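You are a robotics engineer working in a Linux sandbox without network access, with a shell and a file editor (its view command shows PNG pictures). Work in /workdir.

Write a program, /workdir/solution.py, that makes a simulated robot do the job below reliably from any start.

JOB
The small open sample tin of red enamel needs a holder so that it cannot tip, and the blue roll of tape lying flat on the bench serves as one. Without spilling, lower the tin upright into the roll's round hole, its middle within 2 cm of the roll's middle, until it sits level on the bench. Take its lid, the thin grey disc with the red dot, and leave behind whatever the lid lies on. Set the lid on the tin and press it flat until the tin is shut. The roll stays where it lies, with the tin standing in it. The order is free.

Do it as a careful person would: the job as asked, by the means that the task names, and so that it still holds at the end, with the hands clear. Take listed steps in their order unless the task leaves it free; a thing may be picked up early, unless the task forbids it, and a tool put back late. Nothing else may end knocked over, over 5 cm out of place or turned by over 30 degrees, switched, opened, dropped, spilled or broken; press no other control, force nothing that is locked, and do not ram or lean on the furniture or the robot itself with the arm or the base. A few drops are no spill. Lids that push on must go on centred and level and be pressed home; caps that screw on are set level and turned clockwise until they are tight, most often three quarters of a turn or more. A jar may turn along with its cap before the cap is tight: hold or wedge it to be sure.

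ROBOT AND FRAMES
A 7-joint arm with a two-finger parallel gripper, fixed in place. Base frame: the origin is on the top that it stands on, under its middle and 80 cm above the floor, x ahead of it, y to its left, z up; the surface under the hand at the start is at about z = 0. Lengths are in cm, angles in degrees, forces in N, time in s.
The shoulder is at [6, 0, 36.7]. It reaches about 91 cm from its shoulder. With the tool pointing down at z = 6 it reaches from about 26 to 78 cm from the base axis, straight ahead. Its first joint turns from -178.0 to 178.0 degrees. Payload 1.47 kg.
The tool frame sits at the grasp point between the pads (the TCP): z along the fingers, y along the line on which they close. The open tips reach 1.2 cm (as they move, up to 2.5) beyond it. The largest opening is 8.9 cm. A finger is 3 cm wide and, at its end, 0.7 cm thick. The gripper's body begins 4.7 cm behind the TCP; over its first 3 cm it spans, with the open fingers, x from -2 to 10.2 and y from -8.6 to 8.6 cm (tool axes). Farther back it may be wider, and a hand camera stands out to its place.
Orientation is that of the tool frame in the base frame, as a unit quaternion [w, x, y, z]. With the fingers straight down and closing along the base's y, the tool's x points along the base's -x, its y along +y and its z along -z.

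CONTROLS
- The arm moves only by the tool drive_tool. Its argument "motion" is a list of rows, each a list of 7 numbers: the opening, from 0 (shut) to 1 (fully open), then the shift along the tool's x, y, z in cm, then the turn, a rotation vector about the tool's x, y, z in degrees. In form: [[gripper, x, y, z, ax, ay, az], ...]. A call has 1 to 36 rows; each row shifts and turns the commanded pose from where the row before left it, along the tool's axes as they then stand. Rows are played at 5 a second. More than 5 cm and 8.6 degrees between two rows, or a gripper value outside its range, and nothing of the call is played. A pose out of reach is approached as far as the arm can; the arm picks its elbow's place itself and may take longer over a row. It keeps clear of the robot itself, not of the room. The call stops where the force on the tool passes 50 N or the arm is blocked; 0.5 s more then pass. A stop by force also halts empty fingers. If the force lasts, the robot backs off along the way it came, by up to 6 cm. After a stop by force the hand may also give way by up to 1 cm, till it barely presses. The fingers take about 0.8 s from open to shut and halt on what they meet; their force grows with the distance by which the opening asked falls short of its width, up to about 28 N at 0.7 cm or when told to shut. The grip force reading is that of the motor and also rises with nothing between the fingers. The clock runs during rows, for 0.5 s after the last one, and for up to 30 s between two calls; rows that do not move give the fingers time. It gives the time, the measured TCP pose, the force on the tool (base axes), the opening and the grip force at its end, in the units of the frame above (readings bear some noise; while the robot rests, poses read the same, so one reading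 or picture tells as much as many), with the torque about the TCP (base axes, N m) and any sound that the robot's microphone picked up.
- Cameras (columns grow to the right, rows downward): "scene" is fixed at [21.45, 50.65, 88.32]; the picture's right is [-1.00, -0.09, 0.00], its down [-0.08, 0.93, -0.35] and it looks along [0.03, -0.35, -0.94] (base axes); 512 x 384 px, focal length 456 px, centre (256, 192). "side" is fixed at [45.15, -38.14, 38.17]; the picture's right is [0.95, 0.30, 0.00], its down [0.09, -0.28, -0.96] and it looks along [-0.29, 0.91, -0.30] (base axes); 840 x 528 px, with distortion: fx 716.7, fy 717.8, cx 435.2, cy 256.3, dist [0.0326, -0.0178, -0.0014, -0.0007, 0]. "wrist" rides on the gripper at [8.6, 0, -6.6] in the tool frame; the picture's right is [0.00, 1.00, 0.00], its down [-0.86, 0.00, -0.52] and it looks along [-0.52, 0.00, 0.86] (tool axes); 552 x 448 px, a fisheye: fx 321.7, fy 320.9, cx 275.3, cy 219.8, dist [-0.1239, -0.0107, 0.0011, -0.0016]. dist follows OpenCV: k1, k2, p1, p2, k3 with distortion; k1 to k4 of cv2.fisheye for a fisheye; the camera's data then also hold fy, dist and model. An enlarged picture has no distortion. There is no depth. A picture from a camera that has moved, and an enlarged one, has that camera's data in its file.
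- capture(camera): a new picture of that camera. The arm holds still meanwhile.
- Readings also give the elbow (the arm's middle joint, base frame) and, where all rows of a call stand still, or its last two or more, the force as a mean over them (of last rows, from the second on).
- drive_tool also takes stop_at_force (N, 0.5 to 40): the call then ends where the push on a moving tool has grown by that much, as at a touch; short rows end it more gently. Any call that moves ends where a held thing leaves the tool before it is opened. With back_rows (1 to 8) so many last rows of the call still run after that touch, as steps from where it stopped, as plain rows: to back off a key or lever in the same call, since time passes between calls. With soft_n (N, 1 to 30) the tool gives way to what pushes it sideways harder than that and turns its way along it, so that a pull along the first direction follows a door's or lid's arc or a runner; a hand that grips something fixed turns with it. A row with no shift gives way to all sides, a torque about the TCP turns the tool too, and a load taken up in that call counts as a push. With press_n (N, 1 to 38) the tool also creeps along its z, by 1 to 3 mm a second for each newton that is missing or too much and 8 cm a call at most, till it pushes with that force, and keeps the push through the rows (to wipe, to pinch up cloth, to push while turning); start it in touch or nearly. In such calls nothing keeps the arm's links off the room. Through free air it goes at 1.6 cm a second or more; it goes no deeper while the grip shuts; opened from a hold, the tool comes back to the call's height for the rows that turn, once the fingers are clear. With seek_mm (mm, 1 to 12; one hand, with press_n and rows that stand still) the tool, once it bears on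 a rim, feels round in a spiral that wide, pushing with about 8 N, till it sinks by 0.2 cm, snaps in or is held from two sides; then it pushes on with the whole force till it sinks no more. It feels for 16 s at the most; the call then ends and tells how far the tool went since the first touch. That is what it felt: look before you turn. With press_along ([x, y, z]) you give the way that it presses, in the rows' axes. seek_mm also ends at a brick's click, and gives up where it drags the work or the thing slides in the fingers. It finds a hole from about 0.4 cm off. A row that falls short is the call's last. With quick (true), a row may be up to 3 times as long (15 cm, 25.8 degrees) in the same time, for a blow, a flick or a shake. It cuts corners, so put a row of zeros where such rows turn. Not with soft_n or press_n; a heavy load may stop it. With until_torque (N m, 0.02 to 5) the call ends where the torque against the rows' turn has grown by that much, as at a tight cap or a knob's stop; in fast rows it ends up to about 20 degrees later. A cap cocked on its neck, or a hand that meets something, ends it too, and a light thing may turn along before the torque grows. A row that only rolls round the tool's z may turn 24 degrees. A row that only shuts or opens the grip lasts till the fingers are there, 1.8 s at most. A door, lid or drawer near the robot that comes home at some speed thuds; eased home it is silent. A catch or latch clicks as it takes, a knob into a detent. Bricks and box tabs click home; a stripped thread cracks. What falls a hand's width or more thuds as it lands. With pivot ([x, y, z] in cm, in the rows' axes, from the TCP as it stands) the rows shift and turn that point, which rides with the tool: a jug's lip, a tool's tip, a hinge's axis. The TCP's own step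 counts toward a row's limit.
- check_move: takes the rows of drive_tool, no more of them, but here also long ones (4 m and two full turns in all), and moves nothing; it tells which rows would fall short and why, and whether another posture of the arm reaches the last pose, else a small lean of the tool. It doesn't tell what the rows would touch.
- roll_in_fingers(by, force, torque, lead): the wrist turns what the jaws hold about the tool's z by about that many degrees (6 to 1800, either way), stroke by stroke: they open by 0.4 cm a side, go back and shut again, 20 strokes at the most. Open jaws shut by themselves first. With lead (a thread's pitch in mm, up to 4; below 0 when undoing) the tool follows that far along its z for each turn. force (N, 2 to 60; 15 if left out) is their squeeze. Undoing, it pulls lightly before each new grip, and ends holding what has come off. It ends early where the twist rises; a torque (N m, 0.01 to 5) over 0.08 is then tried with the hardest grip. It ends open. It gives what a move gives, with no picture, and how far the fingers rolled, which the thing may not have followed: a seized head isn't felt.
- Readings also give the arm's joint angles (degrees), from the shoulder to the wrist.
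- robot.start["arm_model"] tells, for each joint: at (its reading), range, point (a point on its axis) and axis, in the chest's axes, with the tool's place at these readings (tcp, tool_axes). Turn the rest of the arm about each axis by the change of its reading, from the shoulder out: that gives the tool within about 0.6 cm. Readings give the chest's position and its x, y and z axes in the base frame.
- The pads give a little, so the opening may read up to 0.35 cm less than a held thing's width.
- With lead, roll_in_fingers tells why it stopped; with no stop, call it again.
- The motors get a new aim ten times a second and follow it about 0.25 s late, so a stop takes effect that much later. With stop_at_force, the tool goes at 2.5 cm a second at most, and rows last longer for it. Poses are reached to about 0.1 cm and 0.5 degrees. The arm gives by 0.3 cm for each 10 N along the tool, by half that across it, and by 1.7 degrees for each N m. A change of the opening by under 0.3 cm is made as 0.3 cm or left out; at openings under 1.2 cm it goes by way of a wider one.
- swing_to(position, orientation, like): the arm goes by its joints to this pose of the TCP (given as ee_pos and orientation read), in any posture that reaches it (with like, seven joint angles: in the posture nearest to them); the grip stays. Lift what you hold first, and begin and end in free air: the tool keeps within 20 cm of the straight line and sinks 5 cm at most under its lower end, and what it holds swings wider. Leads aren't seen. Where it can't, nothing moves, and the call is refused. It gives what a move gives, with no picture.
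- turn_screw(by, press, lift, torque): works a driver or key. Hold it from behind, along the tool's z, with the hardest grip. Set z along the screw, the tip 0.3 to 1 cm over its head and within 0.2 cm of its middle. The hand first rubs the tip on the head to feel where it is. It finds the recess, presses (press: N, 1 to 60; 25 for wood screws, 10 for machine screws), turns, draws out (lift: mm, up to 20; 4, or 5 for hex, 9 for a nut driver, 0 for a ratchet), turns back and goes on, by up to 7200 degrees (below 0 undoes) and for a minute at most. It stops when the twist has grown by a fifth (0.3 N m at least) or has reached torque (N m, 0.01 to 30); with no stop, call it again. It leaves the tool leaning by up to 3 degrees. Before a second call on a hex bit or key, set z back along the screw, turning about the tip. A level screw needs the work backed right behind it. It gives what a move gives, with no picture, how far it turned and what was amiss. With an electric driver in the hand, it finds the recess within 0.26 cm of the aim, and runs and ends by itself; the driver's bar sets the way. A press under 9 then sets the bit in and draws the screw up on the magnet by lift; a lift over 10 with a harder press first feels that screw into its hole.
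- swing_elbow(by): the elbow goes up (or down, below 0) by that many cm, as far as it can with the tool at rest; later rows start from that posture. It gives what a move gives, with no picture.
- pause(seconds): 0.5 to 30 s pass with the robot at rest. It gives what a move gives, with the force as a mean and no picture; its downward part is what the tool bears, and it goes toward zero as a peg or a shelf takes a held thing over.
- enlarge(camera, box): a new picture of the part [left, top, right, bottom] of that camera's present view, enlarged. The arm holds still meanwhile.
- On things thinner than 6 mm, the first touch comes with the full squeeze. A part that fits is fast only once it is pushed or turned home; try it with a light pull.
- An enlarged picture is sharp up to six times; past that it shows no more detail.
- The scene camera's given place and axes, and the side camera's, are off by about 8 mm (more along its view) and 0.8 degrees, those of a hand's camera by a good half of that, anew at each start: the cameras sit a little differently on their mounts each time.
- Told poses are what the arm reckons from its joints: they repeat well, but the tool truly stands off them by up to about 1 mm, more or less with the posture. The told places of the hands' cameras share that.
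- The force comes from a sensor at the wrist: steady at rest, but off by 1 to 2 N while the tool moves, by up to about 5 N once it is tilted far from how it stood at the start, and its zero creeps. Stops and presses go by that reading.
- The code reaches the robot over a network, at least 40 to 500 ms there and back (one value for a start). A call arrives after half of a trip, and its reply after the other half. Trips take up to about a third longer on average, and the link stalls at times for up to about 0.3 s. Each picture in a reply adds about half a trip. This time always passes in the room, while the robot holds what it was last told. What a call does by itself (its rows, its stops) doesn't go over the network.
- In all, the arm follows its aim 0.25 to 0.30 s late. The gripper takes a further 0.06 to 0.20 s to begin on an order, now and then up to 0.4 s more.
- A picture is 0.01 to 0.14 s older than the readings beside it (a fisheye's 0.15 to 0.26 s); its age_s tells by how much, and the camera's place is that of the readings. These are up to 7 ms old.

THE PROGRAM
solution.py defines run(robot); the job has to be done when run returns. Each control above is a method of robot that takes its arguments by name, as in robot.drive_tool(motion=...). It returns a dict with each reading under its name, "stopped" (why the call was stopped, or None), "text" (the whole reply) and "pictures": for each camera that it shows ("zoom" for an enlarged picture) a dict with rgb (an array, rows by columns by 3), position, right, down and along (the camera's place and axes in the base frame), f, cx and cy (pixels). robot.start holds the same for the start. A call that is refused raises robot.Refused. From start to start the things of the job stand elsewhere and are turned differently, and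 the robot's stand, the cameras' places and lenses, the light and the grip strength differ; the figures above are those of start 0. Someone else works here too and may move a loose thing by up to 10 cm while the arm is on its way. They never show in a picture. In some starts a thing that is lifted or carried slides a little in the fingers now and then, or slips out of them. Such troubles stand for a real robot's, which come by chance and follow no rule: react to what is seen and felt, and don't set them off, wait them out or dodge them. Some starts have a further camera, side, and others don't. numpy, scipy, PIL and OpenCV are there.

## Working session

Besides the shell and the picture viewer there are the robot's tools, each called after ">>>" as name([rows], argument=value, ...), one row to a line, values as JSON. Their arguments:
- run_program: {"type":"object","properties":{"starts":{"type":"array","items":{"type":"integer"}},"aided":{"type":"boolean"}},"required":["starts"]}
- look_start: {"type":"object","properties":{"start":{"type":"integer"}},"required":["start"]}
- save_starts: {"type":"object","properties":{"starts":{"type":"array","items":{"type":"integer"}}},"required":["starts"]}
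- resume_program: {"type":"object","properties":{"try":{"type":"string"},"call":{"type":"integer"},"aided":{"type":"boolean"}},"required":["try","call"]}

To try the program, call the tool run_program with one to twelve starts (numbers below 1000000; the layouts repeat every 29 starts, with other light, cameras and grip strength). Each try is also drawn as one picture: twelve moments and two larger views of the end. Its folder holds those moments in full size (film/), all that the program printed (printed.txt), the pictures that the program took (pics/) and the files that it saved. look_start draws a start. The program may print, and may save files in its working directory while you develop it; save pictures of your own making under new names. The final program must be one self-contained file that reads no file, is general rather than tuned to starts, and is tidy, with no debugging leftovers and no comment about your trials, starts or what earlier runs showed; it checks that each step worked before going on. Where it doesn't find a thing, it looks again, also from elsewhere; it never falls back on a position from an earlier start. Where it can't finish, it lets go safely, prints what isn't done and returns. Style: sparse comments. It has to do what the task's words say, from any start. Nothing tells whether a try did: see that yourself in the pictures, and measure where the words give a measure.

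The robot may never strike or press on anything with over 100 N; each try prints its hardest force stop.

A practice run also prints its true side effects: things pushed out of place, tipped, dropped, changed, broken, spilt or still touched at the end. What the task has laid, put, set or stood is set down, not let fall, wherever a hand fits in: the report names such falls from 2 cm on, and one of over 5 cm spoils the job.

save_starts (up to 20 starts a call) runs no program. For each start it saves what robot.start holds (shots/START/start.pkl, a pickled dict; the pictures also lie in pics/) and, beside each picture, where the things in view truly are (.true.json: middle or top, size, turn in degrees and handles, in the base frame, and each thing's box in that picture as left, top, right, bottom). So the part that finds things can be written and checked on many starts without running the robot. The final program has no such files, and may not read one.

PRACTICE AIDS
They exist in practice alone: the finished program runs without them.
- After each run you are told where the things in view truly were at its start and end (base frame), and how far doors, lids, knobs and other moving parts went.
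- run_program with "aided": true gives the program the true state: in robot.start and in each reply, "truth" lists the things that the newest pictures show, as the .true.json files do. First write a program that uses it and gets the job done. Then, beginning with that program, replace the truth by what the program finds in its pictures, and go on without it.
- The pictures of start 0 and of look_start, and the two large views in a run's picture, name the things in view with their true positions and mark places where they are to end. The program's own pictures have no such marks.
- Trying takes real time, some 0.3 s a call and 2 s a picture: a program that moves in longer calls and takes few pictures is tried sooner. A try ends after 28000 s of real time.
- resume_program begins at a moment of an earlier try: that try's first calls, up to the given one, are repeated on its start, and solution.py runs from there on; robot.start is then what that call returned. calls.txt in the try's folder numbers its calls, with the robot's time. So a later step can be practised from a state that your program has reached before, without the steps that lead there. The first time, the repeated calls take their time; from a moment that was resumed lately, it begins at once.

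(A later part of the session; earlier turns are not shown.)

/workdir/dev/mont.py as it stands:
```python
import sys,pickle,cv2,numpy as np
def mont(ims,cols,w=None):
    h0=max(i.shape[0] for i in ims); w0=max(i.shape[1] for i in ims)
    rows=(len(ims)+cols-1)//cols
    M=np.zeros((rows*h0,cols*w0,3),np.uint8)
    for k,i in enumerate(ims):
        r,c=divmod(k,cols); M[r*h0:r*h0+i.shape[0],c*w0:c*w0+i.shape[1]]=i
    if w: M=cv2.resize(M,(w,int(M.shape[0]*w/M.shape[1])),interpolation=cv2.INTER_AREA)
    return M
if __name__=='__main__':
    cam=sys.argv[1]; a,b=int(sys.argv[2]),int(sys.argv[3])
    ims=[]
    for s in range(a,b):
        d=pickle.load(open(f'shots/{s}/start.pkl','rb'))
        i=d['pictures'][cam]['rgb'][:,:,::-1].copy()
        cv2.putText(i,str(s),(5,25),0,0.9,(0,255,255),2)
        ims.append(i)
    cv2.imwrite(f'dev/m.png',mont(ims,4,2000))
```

```bash
cd /workdir && cat dev/z_debug.py; cat dev/summ.py; cat dev/mp.py
```

```text
import pickle, traceback, time, sys
np.set_printoptions(precision=3, suppress=True, linewidth=200)
_KNOWN = ['stopped', 'text', 't', 'ee_pos', 'orientation', 'force', 'wrist_torque', 'gripper_width', 'grip_force', 'joint angles', 'elbow', "joints allow a turn about the tool's z of", 'chest position', 'chest axes', 'truth', 'pictures', 'mean force']
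class _Spy:
    def __init__(s, robot):
        s._r = robot; s.start = robot.start; s.Refused = robot.Refused; s.n = 0; s.log = []; s.truth = {}; s.lines = []
    def __getattr__(s, name):
        def call(**kw):
            f = sys._getframe(1); stack = []
            while f and len(stack) < 9:
                stack.append(f.f_code.co_name); f = f.f_back
            r = getattr(s._r, name)(**kw); s.n += 1
            s.log.append((s.n, name, kw, {k: ({c: {a: b for a, b in p.items() if a != "rgb"} for c, p in v.items()} if k == "pictures" else v) for k, v in r.items()}))
            where = "<".join(x for x in stack if x not in ("play", "run", "_run0", "work", "<module>", "_w", "_run_code", "<genexpr>", "shut_tin", "house_tin") and not x.startswith("_"))
            if "ee_pos" in r:
                extra = {k: v for k, v in r.items() if k not in _KNOWN and not k.startswith("stopped")}
                s.lines.append(" ".join(map(str, (s.n, where, r["t"], r["ee_pos"], "F", r["force"], "w", r["gripper_width"], r["grip_force"], (r["stopped"] or "")[:50], extra or "", "|", r["wrist_torque"], r["joint angles"]))))
                if (extra and extra != {"heard": "snap"}) or (r["stopped"] and "as much as was asked" not in r["stopped"]): print("   #", s.n, where, r["t"], (r["stopped"] or "")[:70], str(extra)[:150])
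            else:
                s.lines.append(f"{s.n} {where} {name} {kw}")
            for t in r.get("truth", []):
                if t["name"] in ("lid", "small enamel tin", "masking tape", "kitchen timer"):
                    v = (t["centre"], t.get("tilt"))
                    if s.truth.get(t["name"]) != v:
                        s.truth[t["name"]] = v; s.lines.append(f"      TRUE {t['name']} {v}")
            return r
        return call
def _fmt(x):
    if isinstance(x, Circle): return f"C({np.round(x.centre, 2)} n{np.round(x.normal[:2], 3)} {len(x.pixels)})"
    if isinstance(x, tuple): return "(" + " ".join(map(_fmt, x)) + ")"
    if isinstance(x, (float, np.ndarray)): return str(np.round(x, 3))
    return str(x)
_SPY = []
def _say(*w): _SPY[0].lines.append("   >> " + " ".join(map(_fmt, w)))
def _watch(cls, name, extra=lambda self: ""):
    f = getattr(cls, name)
    def _w(self, *a, **k):
        r = f(self, *a, **k); _say(name, *[x for x in a if isinstance(x, str)], r, extra(self)); return r
    setattr(cls, name, _w)
_watch(Eyes, "measure"); _watch(Eyes, "calibrate", lambda s: s.fix); _watch(Eyes, "follow")
_watch(Job, "in_hand", lambda s: s.dot_in_hand); _watch(Job, "look_closer"); _watch(Job, "set_down"); _watch(Job, "aim_at_tin"); _watch(Job, "aim_at_roll")
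_fm = fit_mount
def fit_mount(*a):
    r = _fm(*a); _say("fit_mount", a[1], r); return r
_run0 = run
_HOOKS = []
def run(robot):
    spy = _Spy(robot); _SPY[:] = [spy]
    try:
        for h in _HOOKS: h(spy)
        _run0(spy)
    except Exception:
        print(traceback.format_exc())
    finally:
        open("trace.txt", "w").write("\n".join(spy.lines) + "\n")
        pickle.dump(spy.log, open("log.pkl", "wb"))
import sys,glob,re,ast,numpy as np,pickle
for d in sorted(glob.glob('runs/'+sys.argv[1]+'_start*'),key=lambda x:int(x.split('start')[-1])):
    try: L=open(d+'/trace.txt').read().split('\n')
    except Exception: continue
    pos={}; held=None; moves=[]; last=''
    hands=[]; notes=[]
    for l in L:
        m=re.match(r'\s+TRUE (.*) \((\[.*\]), (.*)\)',l)
        if m:
            n,p=m[1],np.array(ast.literal_eval(m[2]))
            if n in pos and np.linalg.norm(p-pos[n])>0.6 and not any(k in last for k in('take_','carry','hold_at','set_down','level','lower_tin')): moves.append((n,pos[n].tolist(),p.tolist(),last.split()[0]))
            pos[n]=p
        elif re.match(r'\d',l): last=l
        elif '>> in hand' in l: hands.append(float(re.findall(r'-?\d+\.\d*',l)[2]))
        elif '>> set down' in l: notes.append(re.sub(r'\s+',' ',l.split('down')[1].split(']')[0])+']')
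        elif '>> calib' in l: notes.append('z%.2f'%(float(re.findall(r'-?\d+\.\d*',l)[2])-(2.53 if 'roll' in l else 6.75)))
        elif '>> seated' in l: notes.append('seated'+re.sub(r'\s+',' ',l.split('seated')[1]))
    print(d.split('/')[1],moves,' '.join(notes),'| hand',' '.join('%.1f'%h for h in hands))
import sys,cv2,os
sys.path.insert(0,'/workdir/dev')
from mont import mont
cols=int(sys.argv[1]); ims=[]
for f in sys.argv[2:]:
    i=cv2.imread(f); cv2.putText(i,os.path.basename(f)[:-4],(5,18),0,0.55,(0,255,255),1); ims.append(i)
M=mont(ims,cols)
if M.shape[1]>2000: M=cv2.resize(M,(2000,int(M.shape[0]*2000/M.shape[1])),interpolation=cv2.INTER_AREA)
cv2.imwrite('/workdir/dev/m.png',M)
```

```bash
cd /workdir && cut -c1-190 runs/011_start35/trace.txt | head -230; cat runs/011_start35/printed.txt; ls runs/011_start35
```

```text
1 move<rise<unfold 1.9 [30.64, 31.44, 34.02] F [-0.1, -0.1, -0.2] w 8.89 0.1   | [0.02, -0.03, -0.01] [45.9, -13.9, 5.6, 129.3, 1.5, 64.6, -129.3]
      TRUE small enamel tin ([69.1, 12.7, 3.6], 0)
      TRUE lid ([22.6, 48.1, 6.4], 0)
      TRUE masking tape ([31.6, 40.5, 1.3], 0)
      TRUE kitchen timer ([22.6, 48.1, 1.7], 0)
2 swing<unfold 5.4 [31.92, 33.04, 33.97] F [-0.2, -0.1, 0.4] w 8.89 0.0   | [0.01, -0.03, -0.02] [49.3, -9.7, 2.4, 125.3, 0.5, 64.6, -0.3]
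3 move<travel<study<calibrate 8.4 [29.03, 36.79, 16.95] F [-0.1, -0.1, 0.1] w 8.89 0.1   | [0.02, -0.02, 0.0] [51.3, 8.6, 6.6, 135.7, -1.7, 35.8, 1.3]
4 capture<follow<study<calibrate capture {'camera': 'wrist'}
   >> follow roll True 
5 enlarge<measure<study<calibrate enlarge {'camera': 'wrist', 'box': [197, 27, 360, 190]}
   >> measure roll C([31.67 40.22  2.53] n[0. 0.] 180) 
6 move<calibrate 13.3 [29.93, 41.17, 15.0] F [0.1, -0.1, 0.0] w 8.89 0.1   | [0.01, 0.01, -0.01] [65.0, 17.6, -5.3, 126.9, 3.2, 35.6, 85.0]
7 enlarge<calibrate enlarge {'camera': 'wrist', 'box': [173, 44, 375, 245]}
8 move<calibrate 17.9 [30.61, 38.54, 14.98] F [0.0, -0.1, 0.0] w 8.89 0.0   | [0.01, 0.0, -0.01] [49.8, 14.9, 7.6, 131.2, -3.8, 34.2, 2.9]
9 enlarge<calibrate enlarge {'camera': 'wrist', 'box': [172, 44, 374, 246]}
10 move<calibrate 22.6 [33.24, 38.96, 15.06] F [-0.1, 0.1, -0.1] w 8.89 0.1   | [-0.03, -0.01, 0.0] [36.4, 18.3, 18.6, 126.9, -10.0, 36.2, -80.1]
11 enlarge<calibrate enlarge {'camera': 'wrist', 'box': [175, 44, 376, 245]}
12 move<calibrate 27.2 [33.29, 42.73, 26.04] F [0.0, -0.2, 0.1] w 8.89 0.0   | [0.04, 0.0, 0.0] [46.2, 11.1, 11.8, 115.0, -2.9, 53.9, 2.0]
13 enlarge<calibrate enlarge {'camera': 'wrist', 'box': [209, 96, 338, 225]}
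   >> fit_mount roll ([ 0.12  -0.08  -0.464  0.155 -0.6   -0.576] [31.667 40.556  2.53 ] 0.009)
   >> calibrate None [ 0.12  -0.08  -0.464  0.155 -0.6   -0.576]
14 move<travel<study<take_lid 30.2 [20.91, 43.88, 20.06] F [0.1, 0.0, 0.0] w 8.89 0.1   | [-0.01, 0.01, 0.0] [52.7, 9.8, 18.8, 128.2, -4.8, 42.7, 3.5]
15 move<travel<study<take_lid 31.6 [20.92, 43.85, 18.04] F [-0.1, -0.1, 0.1] w 8.89 0.1   | [0.01, -0.01, 0.0] [52.9, 12.3, 18.4, 129.0, -6.3, 39.6, 4.5]
16 capture<follow<study<take_lid capture {'camera': 'wrist'}
   >> follow lid True 
17 enlarge<measure<study<take_lid enlarge {'camera': 'wrist', 'box': [229, 69, 332, 172]}
   >> measure lid C([22.68 48.14  6.57] n[0.003 0.001] 180) 
18 move<travel<take_lid 34.8 [22.65, 48.13, 10.57] F [-0.1, -0.2, 0.0] w 8.89 0.0   | [0.03, -0.01, -0.01] [57.7, 29.0, 13.2, 119.2, -12.0, 33.1, 8.1]
19 enlarge<measure<look_closer<take_lid enlarge {'camera': 'wrist', 'box': [208, 189, 342, 323]}
   >> measure lid C([22.72 48.16  6.47] n[0.006 0.009] 180) 
   >> look_closer ([22.696 48.129  6.421] [0. 0. 1.]) 
20 jaws<take_lid 36.6 [22.65, 48.12, 10.57] F [-0.1, -0.1, 0.2] w 8.27 0.1   | [0.02, -0.03, 0.0] [57.7, 29.0, 13.2, 119.2, -11.9, 33.1, 8.4]
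21 move<settle<take_lid 38.1 [22.67, 48.09, 9.15] F [0.2, 0.0, 0.2] w 8.27 0.0   | [-0.01, 0.01, 0.01] [58.1, 30.9, 12.6, 119.0, -12.7, 31.3, 8.9]
22 move<take_lid 40.1 [22.67, 48.09, 7.84] F [0.0, 0.0, 0.1] w 8.27 0.0   | [0.0, 0.0, -0.01] [58.6, 32.8, 12.0, 118.8, -13.4, 29.8, 9.4]
23 jaws<take_lid 41.7 [22.66, 48.09, 7.83] F [0.0, 0.0, 0.0] w 7.59 0.0   | [0.0, -0.01, 0.0] [58.6, 32.8, 12.0, 118.8, -13.4, 29.7, 9.4]
24 jaws<grip<take_lid 42.9 [22.66, 48.09, 7.83] F [0.0, -0.1, 0.0] w 7.59 0.0   | [0.02, -0.02, -0.01] [58.6, 32.8, 12.0, 118.8, -13.4, 29.7, 9.4]
25 jaws<grip<take_lid 45.0 [22.66, 48.09, 7.86] F [0.0, -0.1, 0.5] w 7.07 18.9   | [0.0, 0.0, -0.01] [58.5, 32.8, 12.0, 118.8, -13.4, 29.8, 9.4]
26 enlarge<measure<in_hand<grip<take_lid enlarge {'camera': 'wrist', 'box': [197, 217, 351, 371]}
   >> measure lid C([22.74 48.15  6.46] n[0.002 0.012] 180) 
   >> in_hand C([22.74 48.15  6.46] n[0.002 0.012] 180) [0.083 0.051 1.397]
27 move<take_lid 47.0 [22.66, 48.13, 8.57] F [0.1, 0.0, -0.1] w 7.07 18.5   | [0.0, 0.01, 0.0] [58.3, 31.8, 12.4, 118.9, -13.0, 30.6, 9.1]
      TRUE lid ([22.6, 48.1, 7.1], 0)
28 move<rise<hold_at<aim_at_tin<seat_lid 49.6 [22.67, 48.16, 12.39] F [0.1, -0.1, 0.0] w 7.07 18.8   | [0.02, 0.01, -0.01] [56.9, 26.6, 14.2, 119.2, -11.1, 35.4, 7.8]
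      TRUE lid ([22.6, 48.1, 10.9], 0)
29 move<hold_at<aim_at_tin<seat_lid 57.0 [63.71, 11.41, 12.4] F [0.1, -0.2, 0.0] w 6.97 16.1   | [0.03, 0.01, 0.0] [17.3, 37.9, -6.9, 98.9, 5.7, 43.5, -3.7]
      TRUE lid ([63.7, 11.4, 10.9], 0)
30 capture<follow<aim_at_tin<seat_lid capture {'camera': 'wrist'}
   >> follow tin True 
31 enlarge<measure<aim_at_tin<seat_lid enlarge {'camera': 'wrist', 'box': [166, 17, 374, 226]}
   >> measure tin C([69.16 12.67  6.75] n[0. 0.] 180) 
32 move<hold_at<aim_at_tin<seat_lid 60.2 [68.87, 12.73, 11.0] F [0.0, -0.1, -0.1] w 6.97 16.2   | [0.02, -0.01, 0.0] [16.2, 48.9, -6.3, 81.8, 5.8, 49.5, -3.1]
      TRUE lid ([68.8, 12.7, 9.5], 0)
33 enlarge<measure<aim_at_tin<seat_lid enlarge {'camera': 'wrist', 'box': [179, 143, 374, 337]}
      TRUE lid ([68.8, 12.7, 9.4], 0)
   >> measure tin C([69.14 12.66  6.75] n[0. 0.] 46) 
   >> aim_at_tin [69.152 12.663  6.75 ] 
34 enlarge<measure<in_hand<level<set_down<seat_lid enlarge {'camera': 'wrist', 'box': [197, 216, 352, 372]}
   >> measure lid C([68.92 12.71  9.52] n[0.014 0.003] 180) 
   >> in_hand C([68.92 12.71  9.52] n[ 0.003 -0.001] 180) [0.041 0.019 1.478]
35 move<settle<set_down<seat_lid 62.6 [69.19, 12.77, 10.06] F [0.2, -0.1, 0.0] w 6.97 16.2   | [0.01, 0.02, 0.0] [16.0, 50.5, -6.1, 80.6, 5.9, 49.1, -3.1]
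      TRUE lid ([69.1, 12.8, 8.5], 0)
36 move<settle<set_down<seat_lid 63.9 [69.11, 12.72, 9.98] F [0.1, -0.1, 0.1] w 6.97 16.0   | [0.02, 0.01, -0.01] [16.0, 50.4, -6.1, 81.0, 5.9, 48.9, -3.1]
      TRUE lid ([69.1, 12.7, 8.4], 0)
37 move<set_down<seat_lid 66.8 [69.13, 12.71, 9.04] F [0.0, -0.3, 0.4] w 6.97 16.5 stopped in row 10: the force on the tool changed b  | [0.04, -0.01, 0.01] [15.9, 51.5, -6.0, 80.7, 5.9, 48.
      TRUE lid ([69.1, 12.7, 7.5], 0)
38 enlarge<measure<in_hand<set_down<seat_lid enlarge {'camera': 'wrist', 'box': [197, 216, 351, 371]}
   >> measure lid C([69.17 12.73  7.55] n[0.014 0.005] 180) 
   >> in_hand C([69.17 12.73  7.55] n[0.003 0.001] 180) [ 0.045 -0.019  1.489]
   >> set_down True 
39 jaws<let_go<seat_lid 68.7 [69.13, 12.7, 9.03] F [0.1, 0.0, 0.3] w 7.67 0.0   | [0.0, 0.01, 0.0] [15.6, 51.6, -5.7, 80.5, 6.2, 48.3, -3.5]
40 jaws<let_go<seat_lid 70.1 [69.13, 12.7, 9.03] F [0.1, 0.0, 0.2] w 8.89 0.1   | [-0.01, 0.01, 0.0] [15.6, 51.6, -5.7, 80.5, 6.2, 48.3, -3.5]
41 move<seat_lid 72.5 [69.11, 12.71, 12.51] F [0.2, 0.0, 0.1] w 8.89 0.0   | [-0.01, 0.01, -0.01] [15.7, 47.9, -5.9, 80.9, 5.8, 51.6, -3.3]
42 enlarge<measure<seat_lid enlarge {'camera': 'wrist', 'box': [212, 180, 340, 307]}
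   >> measure lid C([69.16 12.74  7.55] n[0.015 0.   ] 180) 
43 move<press_lid 74.3 [69.28, 12.81, 12.44] F [0.1, -0.2, 0.2] w 8.89 0.0   | [0.02, 0.01, 0.0] [15.7, 48.3, -5.9, 80.2, 5.8, 51.9, -3.2]
44 jaws<press_lid 76.4 [69.27, 12.81, 12.44] F [0.1, -0.1, 0.0] w 0.0 23.1   | [0.01, 0.02, -0.01] [15.7, 48.3, -5.9, 80.2, 5.8, 51.9, -3.2]
45 move<settle<press_lid 78.0 [69.26, 12.8, 10.89] F [0.1, -0.1, 0.3] w 0.0 22.6   | [0.01, 0.01, 0.0] [15.6, 49.8, -5.7, 80.3, 5.9, 50.2, -3.2]
46 move<settle<press_lid 79.4 [69.12, 12.75, 10.86] F [0.1, 0.1, 0.2] w 0.0 22.7   | [-0.02, 0.02, 0.0] [15.6, 49.6, -5.7, 80.7, 5.9, 50.0, -3.3]
47 move<press_lid 81.7 [69.19, 12.79, 10.05] F [0.4, -0.2, 0.6] w 0.0 21.6 stopped in row 7: the force on the tool changed by  | [0.03, 0.02, 0.0] [15.5, 50.6, -5.6, 80.4, 6.0, 49.4, -3.3]
48 shove<press_lid 82.6 [69.23, 12.78, 10.03] F [-1.9, -0.8, 4.9] w 0.0 21.8   | [0.02, 0.1, -0.01] [15.5, 50.7, -5.6, 80.3, 5.9, 49.3, -3.3]
49 shove<press_lid 83.6 [69.24, 12.76, 10.03] F [-3.4, -0.8, 9.1] w 0.0 22.7   | [0.02, 0.15, 0.0] [15.5, 50.7, -5.6, 80.3, 6.0, 49.2, -3.3]
      TRUE lid ([69.2, 12.7, 7.4], 0)
50 shove<press_lid 84.8 [69.26, 12.76, 10.02] F [-2.5, -1.4, 12.0] w 0.0 22.2   | [-0.02, 0.14, 0.0] [15.5, 50.7, -5.6, 80.5, 6.0, 49.0, -3.3]
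51 shove<press_lid 85.8 [69.39, 12.77, 10.02] F [-4.4, -2.0, 16.1] w 0.0 22.6   | [-0.08, 0.18, -0.02] [15.5, 50.9, -5.6, 80.2, 5.9, 49.0, -3.3]
      TRUE small enamel tin ([69.2, 12.7, 3.6], 0)
      TRUE lid ([69.3, 12.7, 7.4], 0)
52 shove<press_lid 86.8 [69.44, 12.78, 10.01] F [-5.5, -1.8, 19.0] w 0.0 22.1   | [-0.08, 0.07, -0.01] [15.5, 50.8, -5.6, 80.3, 5.9, 48.7, -3.3]
      TRUE small enamel tin ([69.3, 12.7, 3.6], 0)
53 shove<press_lid 87.8 [69.39, 12.78, 9.9] F [-6.2, -1.9, 22.6] w 0.0 21.7  {'heard': 'snap'} | [-0.06, 0.33, 0.0] [15.6, 50.8, -5.7, 80.5, 5.8, 48.4, -3.2]
      TRUE small enamel tin ([69.3, 12.7, 3.5], 0)
      TRUE lid ([69.3, 12.7, 7.3], 0)
54 shove<press_lid 88.7 [69.4, 12.79, 9.89] F [-7.7, -2.0, 26.4] w 0.0 22.2   | [-0.1, 0.4, 0.0] [15.6, 50.8, -5.6, 80.5, 5.8, 48.4, -3.2]
55 shove<press_lid 89.7 [69.41, 12.79, 9.89] F [-6.7, -1.6, 29.5] w 0.0 22.7   | [-0.08, 0.44, -0.02] [15.6, 50.7, -5.6, 80.8, 5.9, 48.0, -3.2]
56 shove<press_lid 90.7 [69.42, 12.79, 9.89] F [-7.5, -1.7, 30.9] w 0.0 22.0   | [-0.07, 0.47, -0.01] [15.5, 50.8, -5.6, 80.7, 5.9, 48.1, -3.2]
57 shove<press_lid 91.7 [69.43, 12.79, 9.89] F [-6.4, -1.3, 31.7] w 0.0 21.9   | [-0.06, 0.48, -0.02] [15.5, 50.7, -5.6, 80.9, 5.9, 47.9, -3.3]
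58 shove<press_lid 92.7 [69.43, 12.79, 9.89] F [-5.0, -0.8, 32.1] w 0.0 21.9   | [-0.06, 0.5, -0.02] [15.5, 50.6, -5.6, 81.1, 5.9, 47.7, -3.3]
59 shove<press_lid 93.7 [69.43, 12.79, 9.89] F [-3.1, -1.1, 32.5] w 0.0 22.2   | [-0.08, 0.47, -0.01] [15.6, 50.5, -5.6, 81.3, 5.9, 47.4, -3.3]
60 shove<press_lid 95.5 [69.16, 12.76, 10.53] F [0.4, -0.2, -0.1] w 0.0 22.6   | [0.02, 0.05, 0.0] [15.5, 50.0, -5.6, 80.7, 5.6, 49.6, -3.1]
      TRUE small enamel tin ([69.1, 12.7, 3.6], 0)
      TRUE lid ([69.1, 12.7, 7.3], 0)
61 move<press_lid 96.8 [69.13, 12.75, 13.56] F [0.1, -0.1, 0.3] w 0.0 22.9   | [0.01, 0.01, 0.0] [15.6, 46.9, -5.7, 80.8, 5.3, 52.6, -2.9]
62 jaws<press_lid 98.8 [69.13, 12.75, 13.53] F [0.1, -0.1, 0.2] w 8.89 0.1   | [0.01, 0.01, -0.01] [15.6, 46.9, -5.7, 80.7, 5.3, 52.6, -2.9]
63 move<rise<travel<study 100.2 [69.2, 12.73, 17.04] F [0.0, -0.1, 0.2] w 8.89 0.0   | [0.01, -0.01, 0.0] [15.6, 43.9, -5.9, 79.9, 4.9, 56.5, -2.7]
64 move<travel<study 104.8 [29.46, 37.14, 17.0] F [0.3, -0.2, 0.2] w 8.89 0.1   | [0.03, 0.03, 0.0] [42.6, 9.5, 15.1, 134.7, -4.3, 36.0, 3.0]
65 capture<follow<study capture {'camera': 'wrist'}
   >> follow roll True 
66 enlarge<measure<study enlarge {'camera': 'wrist', 'box': [198, 37, 357, 196]}
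   >> measure roll C([31.65 40.52  2.53] n[0. 0.] 180) 
67 move<rise<travel<study 106.9 [29.53, 37.09, 18.52] F [0.3, -0.1, 0.2] w 8.89 0.1   | [0.01, 0.03, 0.0] [42.3, 7.4, 15.4, 134.2, -3.3, 38.6, 2.1]
68 move<travel<study 111.3 [65.38, 12.07, 18.56] F [0.2, -0.1, 0.2] w 8.89 0.1   | [0.01, 0.02, -0.01] [16.8, 35.0, -6.5, 92.3, 4.9, 53.0, -3.1]
69 capture<follow<study capture {'camera': 'wrist'}
   >> follow lid True 
70 enlarge<measure<study enlarge {'camera': 'wrist', 'box': [231, 83, 330, 183]}
   >> measure lid C([69.22 12.72  7.51] n[ 0.012 -0.002] 180) 
71 move<travel<take_tin 114.5 [69.33, 12.89, 11.08] F [0.3, -0.3, 0.4] w 8.89 0.1   | [0.03, 0.03, 0.0] [15.4, 49.8, -5.5, 79.9, 5.6, 50.6, -3.2]
72 enlarge<measure<look_closer<take_tin enlarge {'camera': 'wrist', 'box': [209, 196, 346, 333]}
   >> measure lid C([69.24 12.72  7.44] n[ 0.014 -0.002] 180) 
   >> look_closer ([69.213 12.712  7.409] [0. 0. 1.]) 
73 move<settle<take_tin 116.5 [69.32, 12.87, 10.03] F [0.2, -0.1, 0.3] w 8.89 0.1   | [0.01, 0.01, 0.0] [15.4, 51.0, -5.3, 79.8, 5.7, 49.6, -3.2]
74 move<settle<take_tin 117.8 [69.28, 12.77, 10.03] F [0.2, -0.2, 0.2] w 8.89 0.1   | [0.04, 0.02, 0.0] [15.3, 50.8, -5.3, 80.1, 5.7, 49.4, -3.3]
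75 move<settle<take_tin 119.2 [69.19, 12.72, 10.02] F [0.3, -0.3, 0.2] w 8.89 0.1   | [0.03, 0.03, 0.0] [15.3, 50.6, -5.3, 80.4, 5.7, 49.3, -3.4]
76 move<take_tin 122.4 [69.22, 12.7, 5.42] F [0.2, -0.2, 0.2] w 8.89 0.0   | [0.04, 0.02, 0.0] [14.9, 56.0, -4.8, 79.0, 5.9, 45.3, -3.5]
77 jaws<grip<take_tin 123.8 [69.22, 12.7, 5.43] F [0.2, -0.2, 0.2] w 7.59 0.0   | [0.03, 0.01, 0.0] [14.9, 56.0, -4.9, 79.0, 5.9, 45.3, -3.5]
78 jaws<grip<take_tin 125.8 [69.23, 12.7, 5.44] F [0.2, 0.0, 0.6] w 7.15 27.7   | [0.03, 0.02, 0.01] [14.9, 56.0, -4.8, 79.0, 5.9, 45.3, -3.5]
79 enlarge<measure<in_hand<grip<take_tin enlarge {'camera': 'wrist', 'box': [177, 272, 365, 448]}
   >> measure lid C([69.27 12.71  7.4 ] n[0.019 0.004] 180) 
   >> in_hand C([69.27 12.71  7.4 ] n[0.019 0.004] 180) [ 0.036 -0.01  -1.961]
80 move<take_tin 128.9 [69.2, 12.7, 8.95] F [0.2, -0.2, -2.2] w 7.15 28.7   | [0.04, 0.02, -0.01] [15.1, 51.8, -5.1, 80.1, 5.5, 48.3, -3.3]
      TRUE small enamel tin ([69.1, 12.7, 5.5], 0)
      TRUE lid ([69.2, 12.7, 9.3], 0)
81 enlarge<measure<in_hand<level<carry_tin<aim_at_roll enlarge {'camera': 'wrist', 'box': [177, 271, 366, 448]}
   >> measure lid C([69.22 12.74  9.29] n[0.02  0.001] 180) 
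   >> in_hand C([69.22 12.74  9.29] n[ 0.001 -0.003] 180) [ 0.025 -0.034 -0.345]
82 move<rise<hold_at<carry_tin<aim_at_roll<lower_tin 130.7 [69.22, 12.69, 10.7] F [0.1, -0.1, 0.3] w 6.01 0.2 stopped in row 4: the held thing left the tool; th  | [0.01, 0.01, 0.0] [15.1, 4
      TRUE small enamel tin ([69.0, 13.2, 3.6], 0)
      TRUE lid ([69.0, 13.2, 7.3], 0)
83 jaws<let_go<let_go_safely 132.5 [69.21, 12.7, 10.7] F [0.1, -0.2, 0.2] w 8.01 0.0   | [0.03, 0.01, -0.01] [15.1, 49.9, -5.1, 80.5, 5.3, 49.9, -3.2]
84 jaws<let_go<let_go_safely 133.9 [69.21, 12.69, 10.69] F [0.2, -0.1, 0.3] w 8.89 0.1   | [0.01, 0.02, 0.0] [15.1, 49.9, -5.1, 80.5, 5.3, 49.9, -3.2]
85 move<rise<let_go_safely 135.5 [69.14, 12.7, 12.98] F [0.2, -0.2, 0.2] w 8.89 0.0   | [0.02, 0.02, 0.0] [15.2, 47.5, -5.3, 80.7, 5.1, 52.1, -3.0]
86 move<rise<travel<study 137.1 [69.22, 12.74, 17.03] F [0.2, 0.0, 0.1] w 8.89 0.0   | [0.0, 0.02, 0.0] [15.2, 44.0, -5.4, 79.7, 4.7, 56.6, -2.8]
87 move<travel<study 141.6 [29.48, 37.12, 17.0] F [0.4, -0.2, 0.2] w 8.89 0.0   | [0.03, 0.04, 0.0] [42.0, 9.5, 15.6, 134.9, -4.1, 35.9, 2.9]
88 capture<follow<study capture {'camera': 'wrist'}
   >> follow roll True 
89 enlarge<measure<study enlarge {'camera': 'wrist', 'box': [198, 38, 357, 197]}
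   >> measure roll C([31.65 40.55  2.53] n[0. 0.] 180) 
90 move<rise<travel<study 143.8 [29.46, 37.15, 18.44] F [0.3, 0.0, 0.1] w 8.89 0.1   | [0.01, 0.04, 0.0] [41.7, 7.5, 15.9, 134.3, -3.1, 38.3, 2.3]
91 move<travel<study 148.2 [65.3, 11.92, 18.42] F [0.1, 0.1, 0.1] w 8.89 0.1   | [-0.02, 0.01, -0.01] [16.4, 34.9, -6.2, 92.7, 4.5, 52.6, -2.9]
92 capture<follow<study capture {'camera': 'wrist'}
   >> follow lid True 
93 enlarge<measure<study enlarge {'camera': 'wrist', 'box': [219, 82, 319, 182]}
   >> measure lid C([69.09 13.24  7.54] n[ 0.01  -0.003] 180) 
94 move<travel<take_tin 151.4 [69.08, 13.23, 11.17] F [0.1, -0.2, 0.0] w 8.89 0.1   | [0.03, 0.0, -0.01] [15.5, 49.3, -5.0, 80.7, 5.1, 50.2, -2.9]
95 enlarge<measure<look_closer<take_tin enlarge {'camera': 'wrist', 'box': [206, 193, 342, 329]}
   >> measure lid C([69.09 13.21  7.45] n[ 0.013 -0.002] 180) 
   >> look_closer ([69.079 13.22   7.433] [0. 0. 1.]) 
96 move<settle<take_tin 153.3 [69.11, 13.24, 10.04] F [0.1, -0.1, 0.1] w 8.89 0.1   | [0.0, 0.01, 0.0] [15.4, 50.6, -4.9, 80.5, 5.1, 49.2, -2.9]
97 move<take_tin 156.5 [69.1, 13.23, 5.5] F [0.1, -0.1, 0.2] w 8.89 0.2   | [0.0, 0.01, 0.0] [15.1, 55.8, -4.4, 79.3, 5.3, 45.1, -3.1]
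98 jaws<grip<take_tin 158.1 [69.08, 13.22, 5.47] F [0.2, -0.1, 0.2] w 7.59 0.0   | [0.01, 0.03, 0.0] [15.1, 55.8, -4.4, 79.3, 5.3, 45.1, -3.1]
99 jaws<grip<take_tin 160.1 [69.09, 13.22, 5.48] F [0.1, -0.4, 0.5] w 7.15 27.6   | [0.01, -0.02, 0.0] [15.1, 55.8, -4.4, 79.3, 5.3, 45.1, -3.1]
100 enlarge<measure<in_hand<grip<take_tin enlarge {'camera': 'wrist', 'box': [178, 272, 366, 448]}
   >> measure lid C([69.08 13.24  7.39] n[0.021 0.003] 180) 
   >> in_hand C([69.08 13.24  7.39] n[0.021 0.003] 180) [-0.004 -0.026 -1.914]
101 move<take_tin 163.2 [69.07, 13.24, 8.98] F [0.2, -0.1, -2.1] w 7.05 26.1   | [0.02, 0.01, 0.0] [15.2, 51.6, -4.6, 80.5, 5.0, 48.1, -2.9]
      TRUE small enamel tin ([68.9, 13.2, 3.6], 0)
      TRUE lid ([68.9, 13.2, 7.3], 0)
102 enlarge<measure<in_hand<level<carry_tin<aim_at_roll enlarge {'camera': 'wrist', 'box': [178, 271, 365, 448]}
   >> measure lid None 
103 enlarge<measure<in_hand<level<carry_tin<aim_at_roll enlarge {'camera': 'wrist', 'box': [192, 229, 354, 392]}
   >> measure lid C([69.01 13.23  7.42] n[ 0.016 -0.   ] 180) 
   >> in_hand C([69.01 13.23  7.42] n[-0.005 -0.003] 180) [-0.056 -0.002  1.559]
104 move<let_go_safely 165.3 [69.09, 13.24, 8.98] F [0.2, -0.2, -2.1] w 7.05 25.7 stopped in row 3: the force on the tool changed by  | [0.02, 0.0, -0.01] [15.2, 51.7, -4.6, 80.4, 5.0, 48.1,
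105 jaws<let_go<let_go_safely 166.9 [69.1, 13.24, 8.97] F [0.2, -0.1, -0.1] w 8.01 0.1   | [0.01, 0.02, -0.01] [15.2, 51.7, -4.6, 80.4, 5.0, 48.2, -2.9]
      TRUE small enamel tin ([69.0, 13.2, 3.6], 0)
      TRUE lid ([69.0, 13.2, 7.3], 0)
106 jaws<let_go<let_go_safely 168.3 [69.09, 13.24, 8.96] F [0.3, -0.1, 0.0] w 8.89 0.1   | [0.01, 0.04, 0.0] [15.2, 51.7, -4.6, 80.4, 5.0, 48.2, -2.9]
107 move<rise<let_go_safely 170.7 [69.07, 13.23, 13.01] F [0.3, -0.2, 0.1] w 8.89 0.1   | [0.02, 0.03, 0.0] [15.3, 47.5, -4.8, 80.6, 4.6, 52.1, -2.7]
108 move<rise<travel<study 172.3 [69.05, 13.2, 17.02] F [0.3, -0.2, 0.0] w 8.89 0.1   | [0.03, 0.03, -0.01] [15.3, 43.8, -4.9, 80.0, 4.2, 56.4, -2.4]
109 move<travel<study 176.8 [29.48, 37.08, 17.03] F [0.4, -0.3, 0.0] w 8.89 0.1   | [0.04, 0.06, 0.0] [41.5, 9.4, 16.0, 135.0, -4.3, 35.7, 3.0]
110 capture<follow<study capture {'camera': 'wrist'}
   >> follow roll True 
111 enlarge<measure<study enlarge {'camera': 'wrist', 'box': [197, 38, 356, 197]}
   >> measure roll C([31.65 40.57  2.53] n[0. 0.] 180) 
112 move<rise<travel<study 179.1 [29.49, 37.1, 18.43] F [0.2, -0.2, -0.1] w 8.89 0.1   | [0.03, 0.02, -0.01] [41.3, 7.4, 16.3, 134.5, -3.3, 38.0, 2.3]
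113 move<travel<study 183.5 [65.12, 12.37, 18.46] F [0.2, -0.3, 0.0] w 8.89 0.1   | [0.04, 0.01, -0.01] [16.5, 34.5, -5.8, 93.4, 4.4, 52.1, -2.8]
114 capture<follow<study capture {'camera': 'wrist'}
   >> follow lid True 
115 enlarge<measure<study enlarge {'camera': 'wrist', 'box': [228, 82, 328, 182]}
   >> measure lid C([69.03 13.21  7.55] n[ 0.01  -0.002] 180) 
116 move<travel<take_tin 186.7 [69.01, 13.24, 11.15] F [0.3, -0.2, 0.1] w 8.89 0.0   | [0.02, 0.03, 0.0] [15.4, 49.0, -4.8, 81.3, 5.0, 49.6, -2.9]
117 enlarge<measure<look_closer<take_tin enlarge {'camera': 'wrist', 'box': [207, 193, 343, 330]}
   >> measure lid C([69.06 13.19  7.4 ] n[ 0.013 -0.001] 180) 
   >> look_closer ([69.009 13.19   7.342] [0. 0. 1.]) 
118 move<settle<take_tin 188.6 [68.98, 13.19, 9.94] F [0.2, -0.2, 0.2] w 8.89 0.0   | [0.03, 0.02, 0.0] [15.3, 50.3, -4.7, 81.3, 5.1, 48.4, -3.0]
119 move<take_tin 191.8 [69.03, 13.26, 5.36] F [0.3, -0.2, 0.4] w 8.89 0.1   | [0.03, 0.04, 0.0] [15.0, 55.6, -4.2, 79.8, 5.3, 44.5, -3.0]
120 jaws<grip<take_tin 193.4 [69.02, 13.25, 5.35] F [0.2, -0.2, 0.3] w 7.59 0.0   | [0.02, 0.02, 0.0] [15.0, 55.6, -4.3, 79.9, 5.3, 44.5, -3.0]
121 jaws<grip<take_tin 195.3 [69.03, 13.21, 5.37] F [0.1, 0.0, 0.4] w 7.12 27.7   | [-0.02, 0.02, -0.01] [15.0, 55.6, -4.3, 79.9, 5.2, 44.5, -3.0]
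122 enlarge<measure<in_hand<grip<take_tin enlarge {'camera': 'wrist', 'box': [179, 272, 367, 448]}
   >> measure lid C([69.08 13.23  7.4 ] n[0.02  0.003] 180) 
   >> in_hand C([69.08 13.23  7.4 ] n[0.02  0.003] 180) [ 0.059 -0.01  -2.03 ]
123 move<take_tin 198.5 [69.0, 13.21, 8.96] F [0.3, -0.3, -2.5] w 7.12 27.6   | [0.04, 0.03, 0.0] [15.1, 51.3, -4.4, 81.1, 4.9, 47.5, -2.9]
      TRUE small enamel tin ([68.7, 13.2, 4.9], 0)
      TRUE lid ([68.7, 13.2, 8.7], 0)
124 enlarge<measure<in_hand<level<carry_tin<aim_at_roll enlarge {'camera': 'wrist', 'box': [177, 272, 367, 448]}
   >> measure lid C([68.79 13.18  8.75] n[0.018 0.002] 180) 
   >> in_hand C([68.79 13.18  8.75] n[-0.002 -0.001] 180) [-0.211 -0.017  0.207]
125 move<rise<hold_at<carry_tin<aim_at_roll<lower_tin 201.3 [68.96, 13.21, 11.17] F [0.3, -0.2, -2.4] w 7.12 28.0   | [0.03, 0.04, 0.0] [15.2, 48.9, -4.5, 81.5, 4.7, 49.6, -2.8]
      TRUE small enamel tin ([68.7, 13.2, 7.1], 0)
      TRUE lid ([68.7, 13.2, 10.9], 0)
126 move<hold_at<carry_tin<aim_at_roll<lower_tin 204.2 [65.69, 15.7, 11.29] F [0.3, -0.2, 0.1] w 7.07 0.0 stopped in row 3: the force on the tool changed by  | [0.03, 0.03, 0.0] [17.4, 43.8,
      TRUE small enamel tin ([65.4, 15.7, 3.6], 0)
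      TRUE lid ([65.4, 15.7, 7.3], 0)
127 jaws<let_go<let_go_safely 205.9 [65.67, 15.71, 11.15] F [0.3, -0.1, 0.2] w 7.96 0.0   | [0.03, 0.04, 0.0] [17.4, 43.9, -3.3, 90.4, 3.3, 45.6, -4.5]
128 jaws<let_go<let_go_safely 207.3 [65.67, 15.72, 11.15] F [0.2, -0.1, 0.2] w 8.89 0.2   | [0.01, 0.02, 0.0] [17.4, 43.9, -3.3, 90.4, 3.3, 45.6, -4.5]
129 move<rise<let_go_safely 208.7 [65.69, 15.7, 12.89] F [0.4, -0.1, 0.2] w 8.89 0.1   | [0.02, 0.05, 0.0] [17.4, 42.1, -3.4, 90.4, 3.2, 47.5, -4.5]
130 move<rise<travel<study 210.3 [65.66, 15.69, 16.88] F [0.4, -0.1, 0.2] w 8.89 0.0   | [0.01, 0.05, 0.0] [17.5, 38.2, -3.5, 89.7, 2.8, 51.9, -4.2]
131 move<travel<study 214.7 [29.39, 37.04, 17.0] F [0.4, -0.2, 0.0] w 8.89 0.1   | [0.04, 0.05, 0.0] [41.4, 9.5, 16.2, 134.8, -4.4, 36.3, 3.1]
132 capture<follow<study capture {'camera': 'wrist'}
   >> follow roll True 
133 enlarge<measure<study enlarge {'camera': 'wrist', 'box': [198, 35, 357, 194]}
   >> measure roll C([31.66 40.52  2.53] n[0. 0.] 180) 
134 move<rise<travel<study 216.9 [29.45, 37.02, 18.42] F [0.2, -0.2, 0.0] w 8.89 0.1   | [0.02, 0.02, -0.01] [41.1, 7.5, 16.5, 134.3, -3.4, 38.7, 2.3]
135 move<travel<study 221.0 [61.85, 14.63, 18.36] F [0.2, -0.1, 0.1] w 8.89 0.0   | [0.01, 0.03, 0.0] [18.6, 30.1, -4.5, 100.4, 2.7, 50.0, -2.3]
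136 capture<follow<study capture {'camera': 'wrist'}
   >> follow lid True 
137 enlarge<measure<study enlarge {'camera': 'wrist', 'box': [226, 85, 325, 185]}
   >> measure lid C([65.5  15.68  7.52] n[ 0.014 -0.001] 180) 
138 move<travel<take_tin 224.2 [65.47, 15.62, 10.98] F [0.2, -0.2, 0.3] w 8.89 0.1   | [0.02, 0.02, 0.0] [17.7, 44.1, -3.7, 90.2, 3.3, 46.1, -2.5]
139 enlarge<measure<look_closer<take_tin enlarge {'camera': 'wrist', 'box': [203, 193, 342, 332]}
   >> measure lid C([65.47 15.67  7.43] n[ 0.012 -0.002] 180) 
   >> look_closer ([65.475 15.671  7.438] [0. 0. 1.]) 
   # 82 move<rise<hold_at<carry_tin<aim_at_roll<lower_tin 130.7 stopped in row 4: the held thing left the tool; the commanded pose is  {}
Beginning the step again: the tin slipped out of the fingers.
Beginning the step again: the tin has slid to the fingertips.
Beginning the step again: the tin slipped out of the fingers.
Done: the tin is shut and stands in the roll.
calls.txt
film
film.png
log.pkl
pics
printed.txt
solution.py
trace.txt
```

```bash
cd /workdir && cut -c1-170 runs/011_start35/trace.txt | tail -n +231 | grep -v -e "enlarge<" -e "capture<"; cat runs/011_start35/calls.txt | sed -n 76,83p | cut -c1-400
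```

```text
140 move<settle<take_tin 226.2 [65.43, 15.62, 9.92] F [0.2, -0.2, 0.3] w 8.89 0.1   | [0.04, 0.01, 0.0] [17.7, 45.3, -3.6, 90.2, 3.3, 45.0, -2.5]
141 move<settle<take_tin 227.6 [65.51, 15.75, 10.04] F [0.3, -0.2, 0.3] w 8.89 0.1   | [0.03, 0.04, 0.0] [17.8, 45.3, -3.6, 90.0, 3.3, 45.2, -2.4]
142 move<settle<take_tin 229.0 [65.44, 15.62, 10.04] F [0.2, -0.3, 0.3] w 8.89 0.2   | [0.04, 0.02, 0.0] [17.7, 45.1, -3.6, 90.3, 3.3, 45.1, -2.5]
143 move<take_tin 232.1 [65.47, 15.65, 5.43] F [0.3, -0.1, 0.4] w 8.89 0.1   | [0.01, 0.04, 0.0] [17.4, 50.7, -3.2, 89.0, 3.5, 40.8, -2.5]
144 jaws<grip<take_tin 233.5 [65.46, 15.64, 5.42] F [0.3, -0.1, 0.4] w 7.57 0.1   | [0.01, 0.03, -0.01] [17.5, 50.6, -3.3, 89.1, 3.6, 40.8, -2.1]
145 jaws<grip<take_tin 235.3 [65.46, 15.64, 5.43] F [0.3, 0.0, 0.8] w 7.12 28.1   | [0.03, 0.03, 0.0] [17.5, 50.6, -3.3, 89.1, 3.6, 40.8, -2.1]
      TRUE small enamel tin ([65.4, 15.6, 3.6], 0)
      TRUE lid ([65.4, 15.6, 7.3], 0)
   >> measure lid C([65.52 15.65  7.39] n[0.018 0.007] 180) 
   >> in_hand C([65.52 15.65  7.39] n[0.018 0.007] 180) [ 0.051  0.01  -1.963]
147 move<take_tin 238.4 [65.4, 15.65, 8.95] F [0.2, 0.0, -2.1] w 7.12 28.2   | [0.0, 0.01, -0.01] [17.6, 46.3, -3.4, 90.2, 3.3, 44.0, -1.9]
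      TRUE small enamel tin ([65.4, 15.7, 7.1], 0)
      TRUE lid ([65.4, 15.7, 10.9], 0)
   >> measure lid C([65.5  15.66 10.92] n[0.02  0.006] 180) 
   >> in_hand C([65.5  15.66 10.92] n[ 0.002 -0.001] 180) [ 0.084  0.019 -1.974]
149 move<hold_at<carry_tin<aim_at_roll<lower_tin 252.3 [39.72, 34.29, 9.07] F [0.5, 0.0, -2.0] w 7.05 27.6   | [0.0, 0.06, 0.0] [36.6, 27.0, 8.5, 125.6, -8.5, 28.0, -6.1]
      TRUE small enamel tin ([39.7, 34.2, 6.5], 0)
      TRUE lid ([39.7, 34.2, 10.3], 0)
   >> measure lid C([39.79 34.27 10.32] n[0.007 0.008] 180) 
   >> in_hand C([39.79 34.27 10.32] n[-0.001 -0.009] 180) [ 0.011  0.07  -1.251]
151 move<rise<hold_at<carry_tin<aim_at_roll<lower_tin 254.1 [39.69, 34.29, 9.73] F [0.3, -0.1, -2.1] w 7.05 28.6   | [0.0, 0.03, -0.01] [36.4, 25.9, 8.7, 125.8, -8.2, 28.
      TRUE small enamel tin ([39.7, 34.2, 7.2], 0)
      TRUE lid ([39.6, 34.2, 11.0], 0)
152 move<hold_at<carry_tin<aim_at_roll<lower_tin 258.9 [31.47, 40.41, 9.81] F [0.3, 0.0, -2.1] w 7.05 27.9   | [0.01, 0.03, -0.01] [46.8, 25.6, 10.5, 126.5, -9.6, 28.8, 7
      TRUE small enamel tin ([31.4, 40.3, 7.2], 0)
      TRUE lid ([31.4, 40.3, 11.0], 0)
      TRUE small enamel tin ([31.5, 40.3, 7.2], 0)
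   >> measure roll C([31.68 40.51  2.53] n[0. 0.] 97) 
   >> aim_at_roll [31.685 40.51   2.53 ] 
   >> measure lid C([31.54 40.32 11.07] n[0.006 0.011] 180) 
   >> in_hand C([31.54 40.32 11.07] n[-0.002 -0.007] 180) [-0.041  0.113 -1.26 ]
155 move<settle<set_down<lower_tin 261.1 [31.48, 40.34, 9.22] F [0.3, 0.1, -2.1] w 7.05 28.3   | [-0.01, 0.03, 0.0] [46.9, 26.4, 10.2, 126.5, -9.9, 28.0, 7.3]
      TRUE small enamel tin ([31.4, 40.3, 6.7], 0)
      TRUE lid ([31.4, 40.3, 10.4], 0)
156 move<settle<set_down<lower_tin 262.5 [31.6, 40.51, 9.14] F [0.4, 0.1, -2.2] w 7.05 27.9   | [-0.02, 0.05, -0.01] [47.0, 26.8, 10.2, 126.0, -10.0, 28.1, 7.3]
      TRUE small enamel tin ([31.6, 40.4, 6.6], 0)
      TRUE lid ([31.6, 40.4, 10.4], 0)
157 move<set_down<lower_tin 268.3 [31.54, 40.51, 6.12] F [0.4, 0.0, -2.2] w 7.05 27.6 stopped in row 25: the force on the tool changed b  | [0.0, 0.04, -0.01] [49.2, 31.3
      TRUE small enamel tin ([31.5, 40.5, 3.6], 0)
      TRUE lid ([31.5, 40.5, 7.3], 0)
      TRUE lid ([31.5, 40.5, 7.4], 0)
   >> measure lid C([31.63 40.54  7.4 ] n[0.011 0.012] 180) 
   >> in_hand C([31.63 40.54  7.4 ] n[ 0.002 -0.005] 180) [ 0.074  0.065 -1.283]
   >> set_down True 
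159 jaws<let_go<lower_tin 270.3 [31.55, 40.53, 6.13] F [0.4, -0.1, 0.3] w 8.03 0.1   | [0.01, 0.04, 0.0] [49.2, 31.3, 7.7, 125.2, -10.1, 24.2, 7.5]
      TRUE lid ([31.5, 40.5, 7.3], 0)
160 jaws<let_go<lower_tin 271.7 [31.55, 40.52, 6.13] F [0.3, 0.0, 0.2] w 8.89 0.1   | [0.01, 0.03, 0.0] [49.2, 31.3, 7.7, 125.2, -10.1, 24.2, 7.5]
161 move<lower_tin 274.5 [31.57, 40.55, 10.93] F [0.5, 0.0, 0.1] w 8.89 0.1   | [0.01, 0.06, -0.01] [47.6, 24.0, 9.8, 126.2, -8.1, 30.4, 6.0]
162 move<rise<travel<study 276.8 [31.6, 40.61, 18.42] F [0.2, 0.1, 0.0] w 8.89 0.2   | [-0.02, 0.02, -0.01] [45.9, 14.2, 12.1, 125.1, -4.6, 41.3, 3.5]
163 move<travel<study 278.4 [29.49, 36.94, 18.41] F [0.4, 0.2, 0.2] w 8.89 0.1   | [-0.03, 0.05, 0.0] [44.8, 7.4, 12.8, 134.3, -2.8, 38.7, 2.0]
   >> follow lid True 
   >> measure lid C([31.6  40.58  7.53] n[0.008 0.004] 180) 
   >> measure roll C([31.65 40.58  2.53] n[0. 0.] 77) 
76 122.4 s drive_tool
77 123.8 s drive_tool
78 125.8 s drive_tool
79 126.0 s enlarge
80 128.9 s drive_tool
81 129.2 s enlarge
82 130.7 s drive_tool
83 132.5 s drive_tool
```

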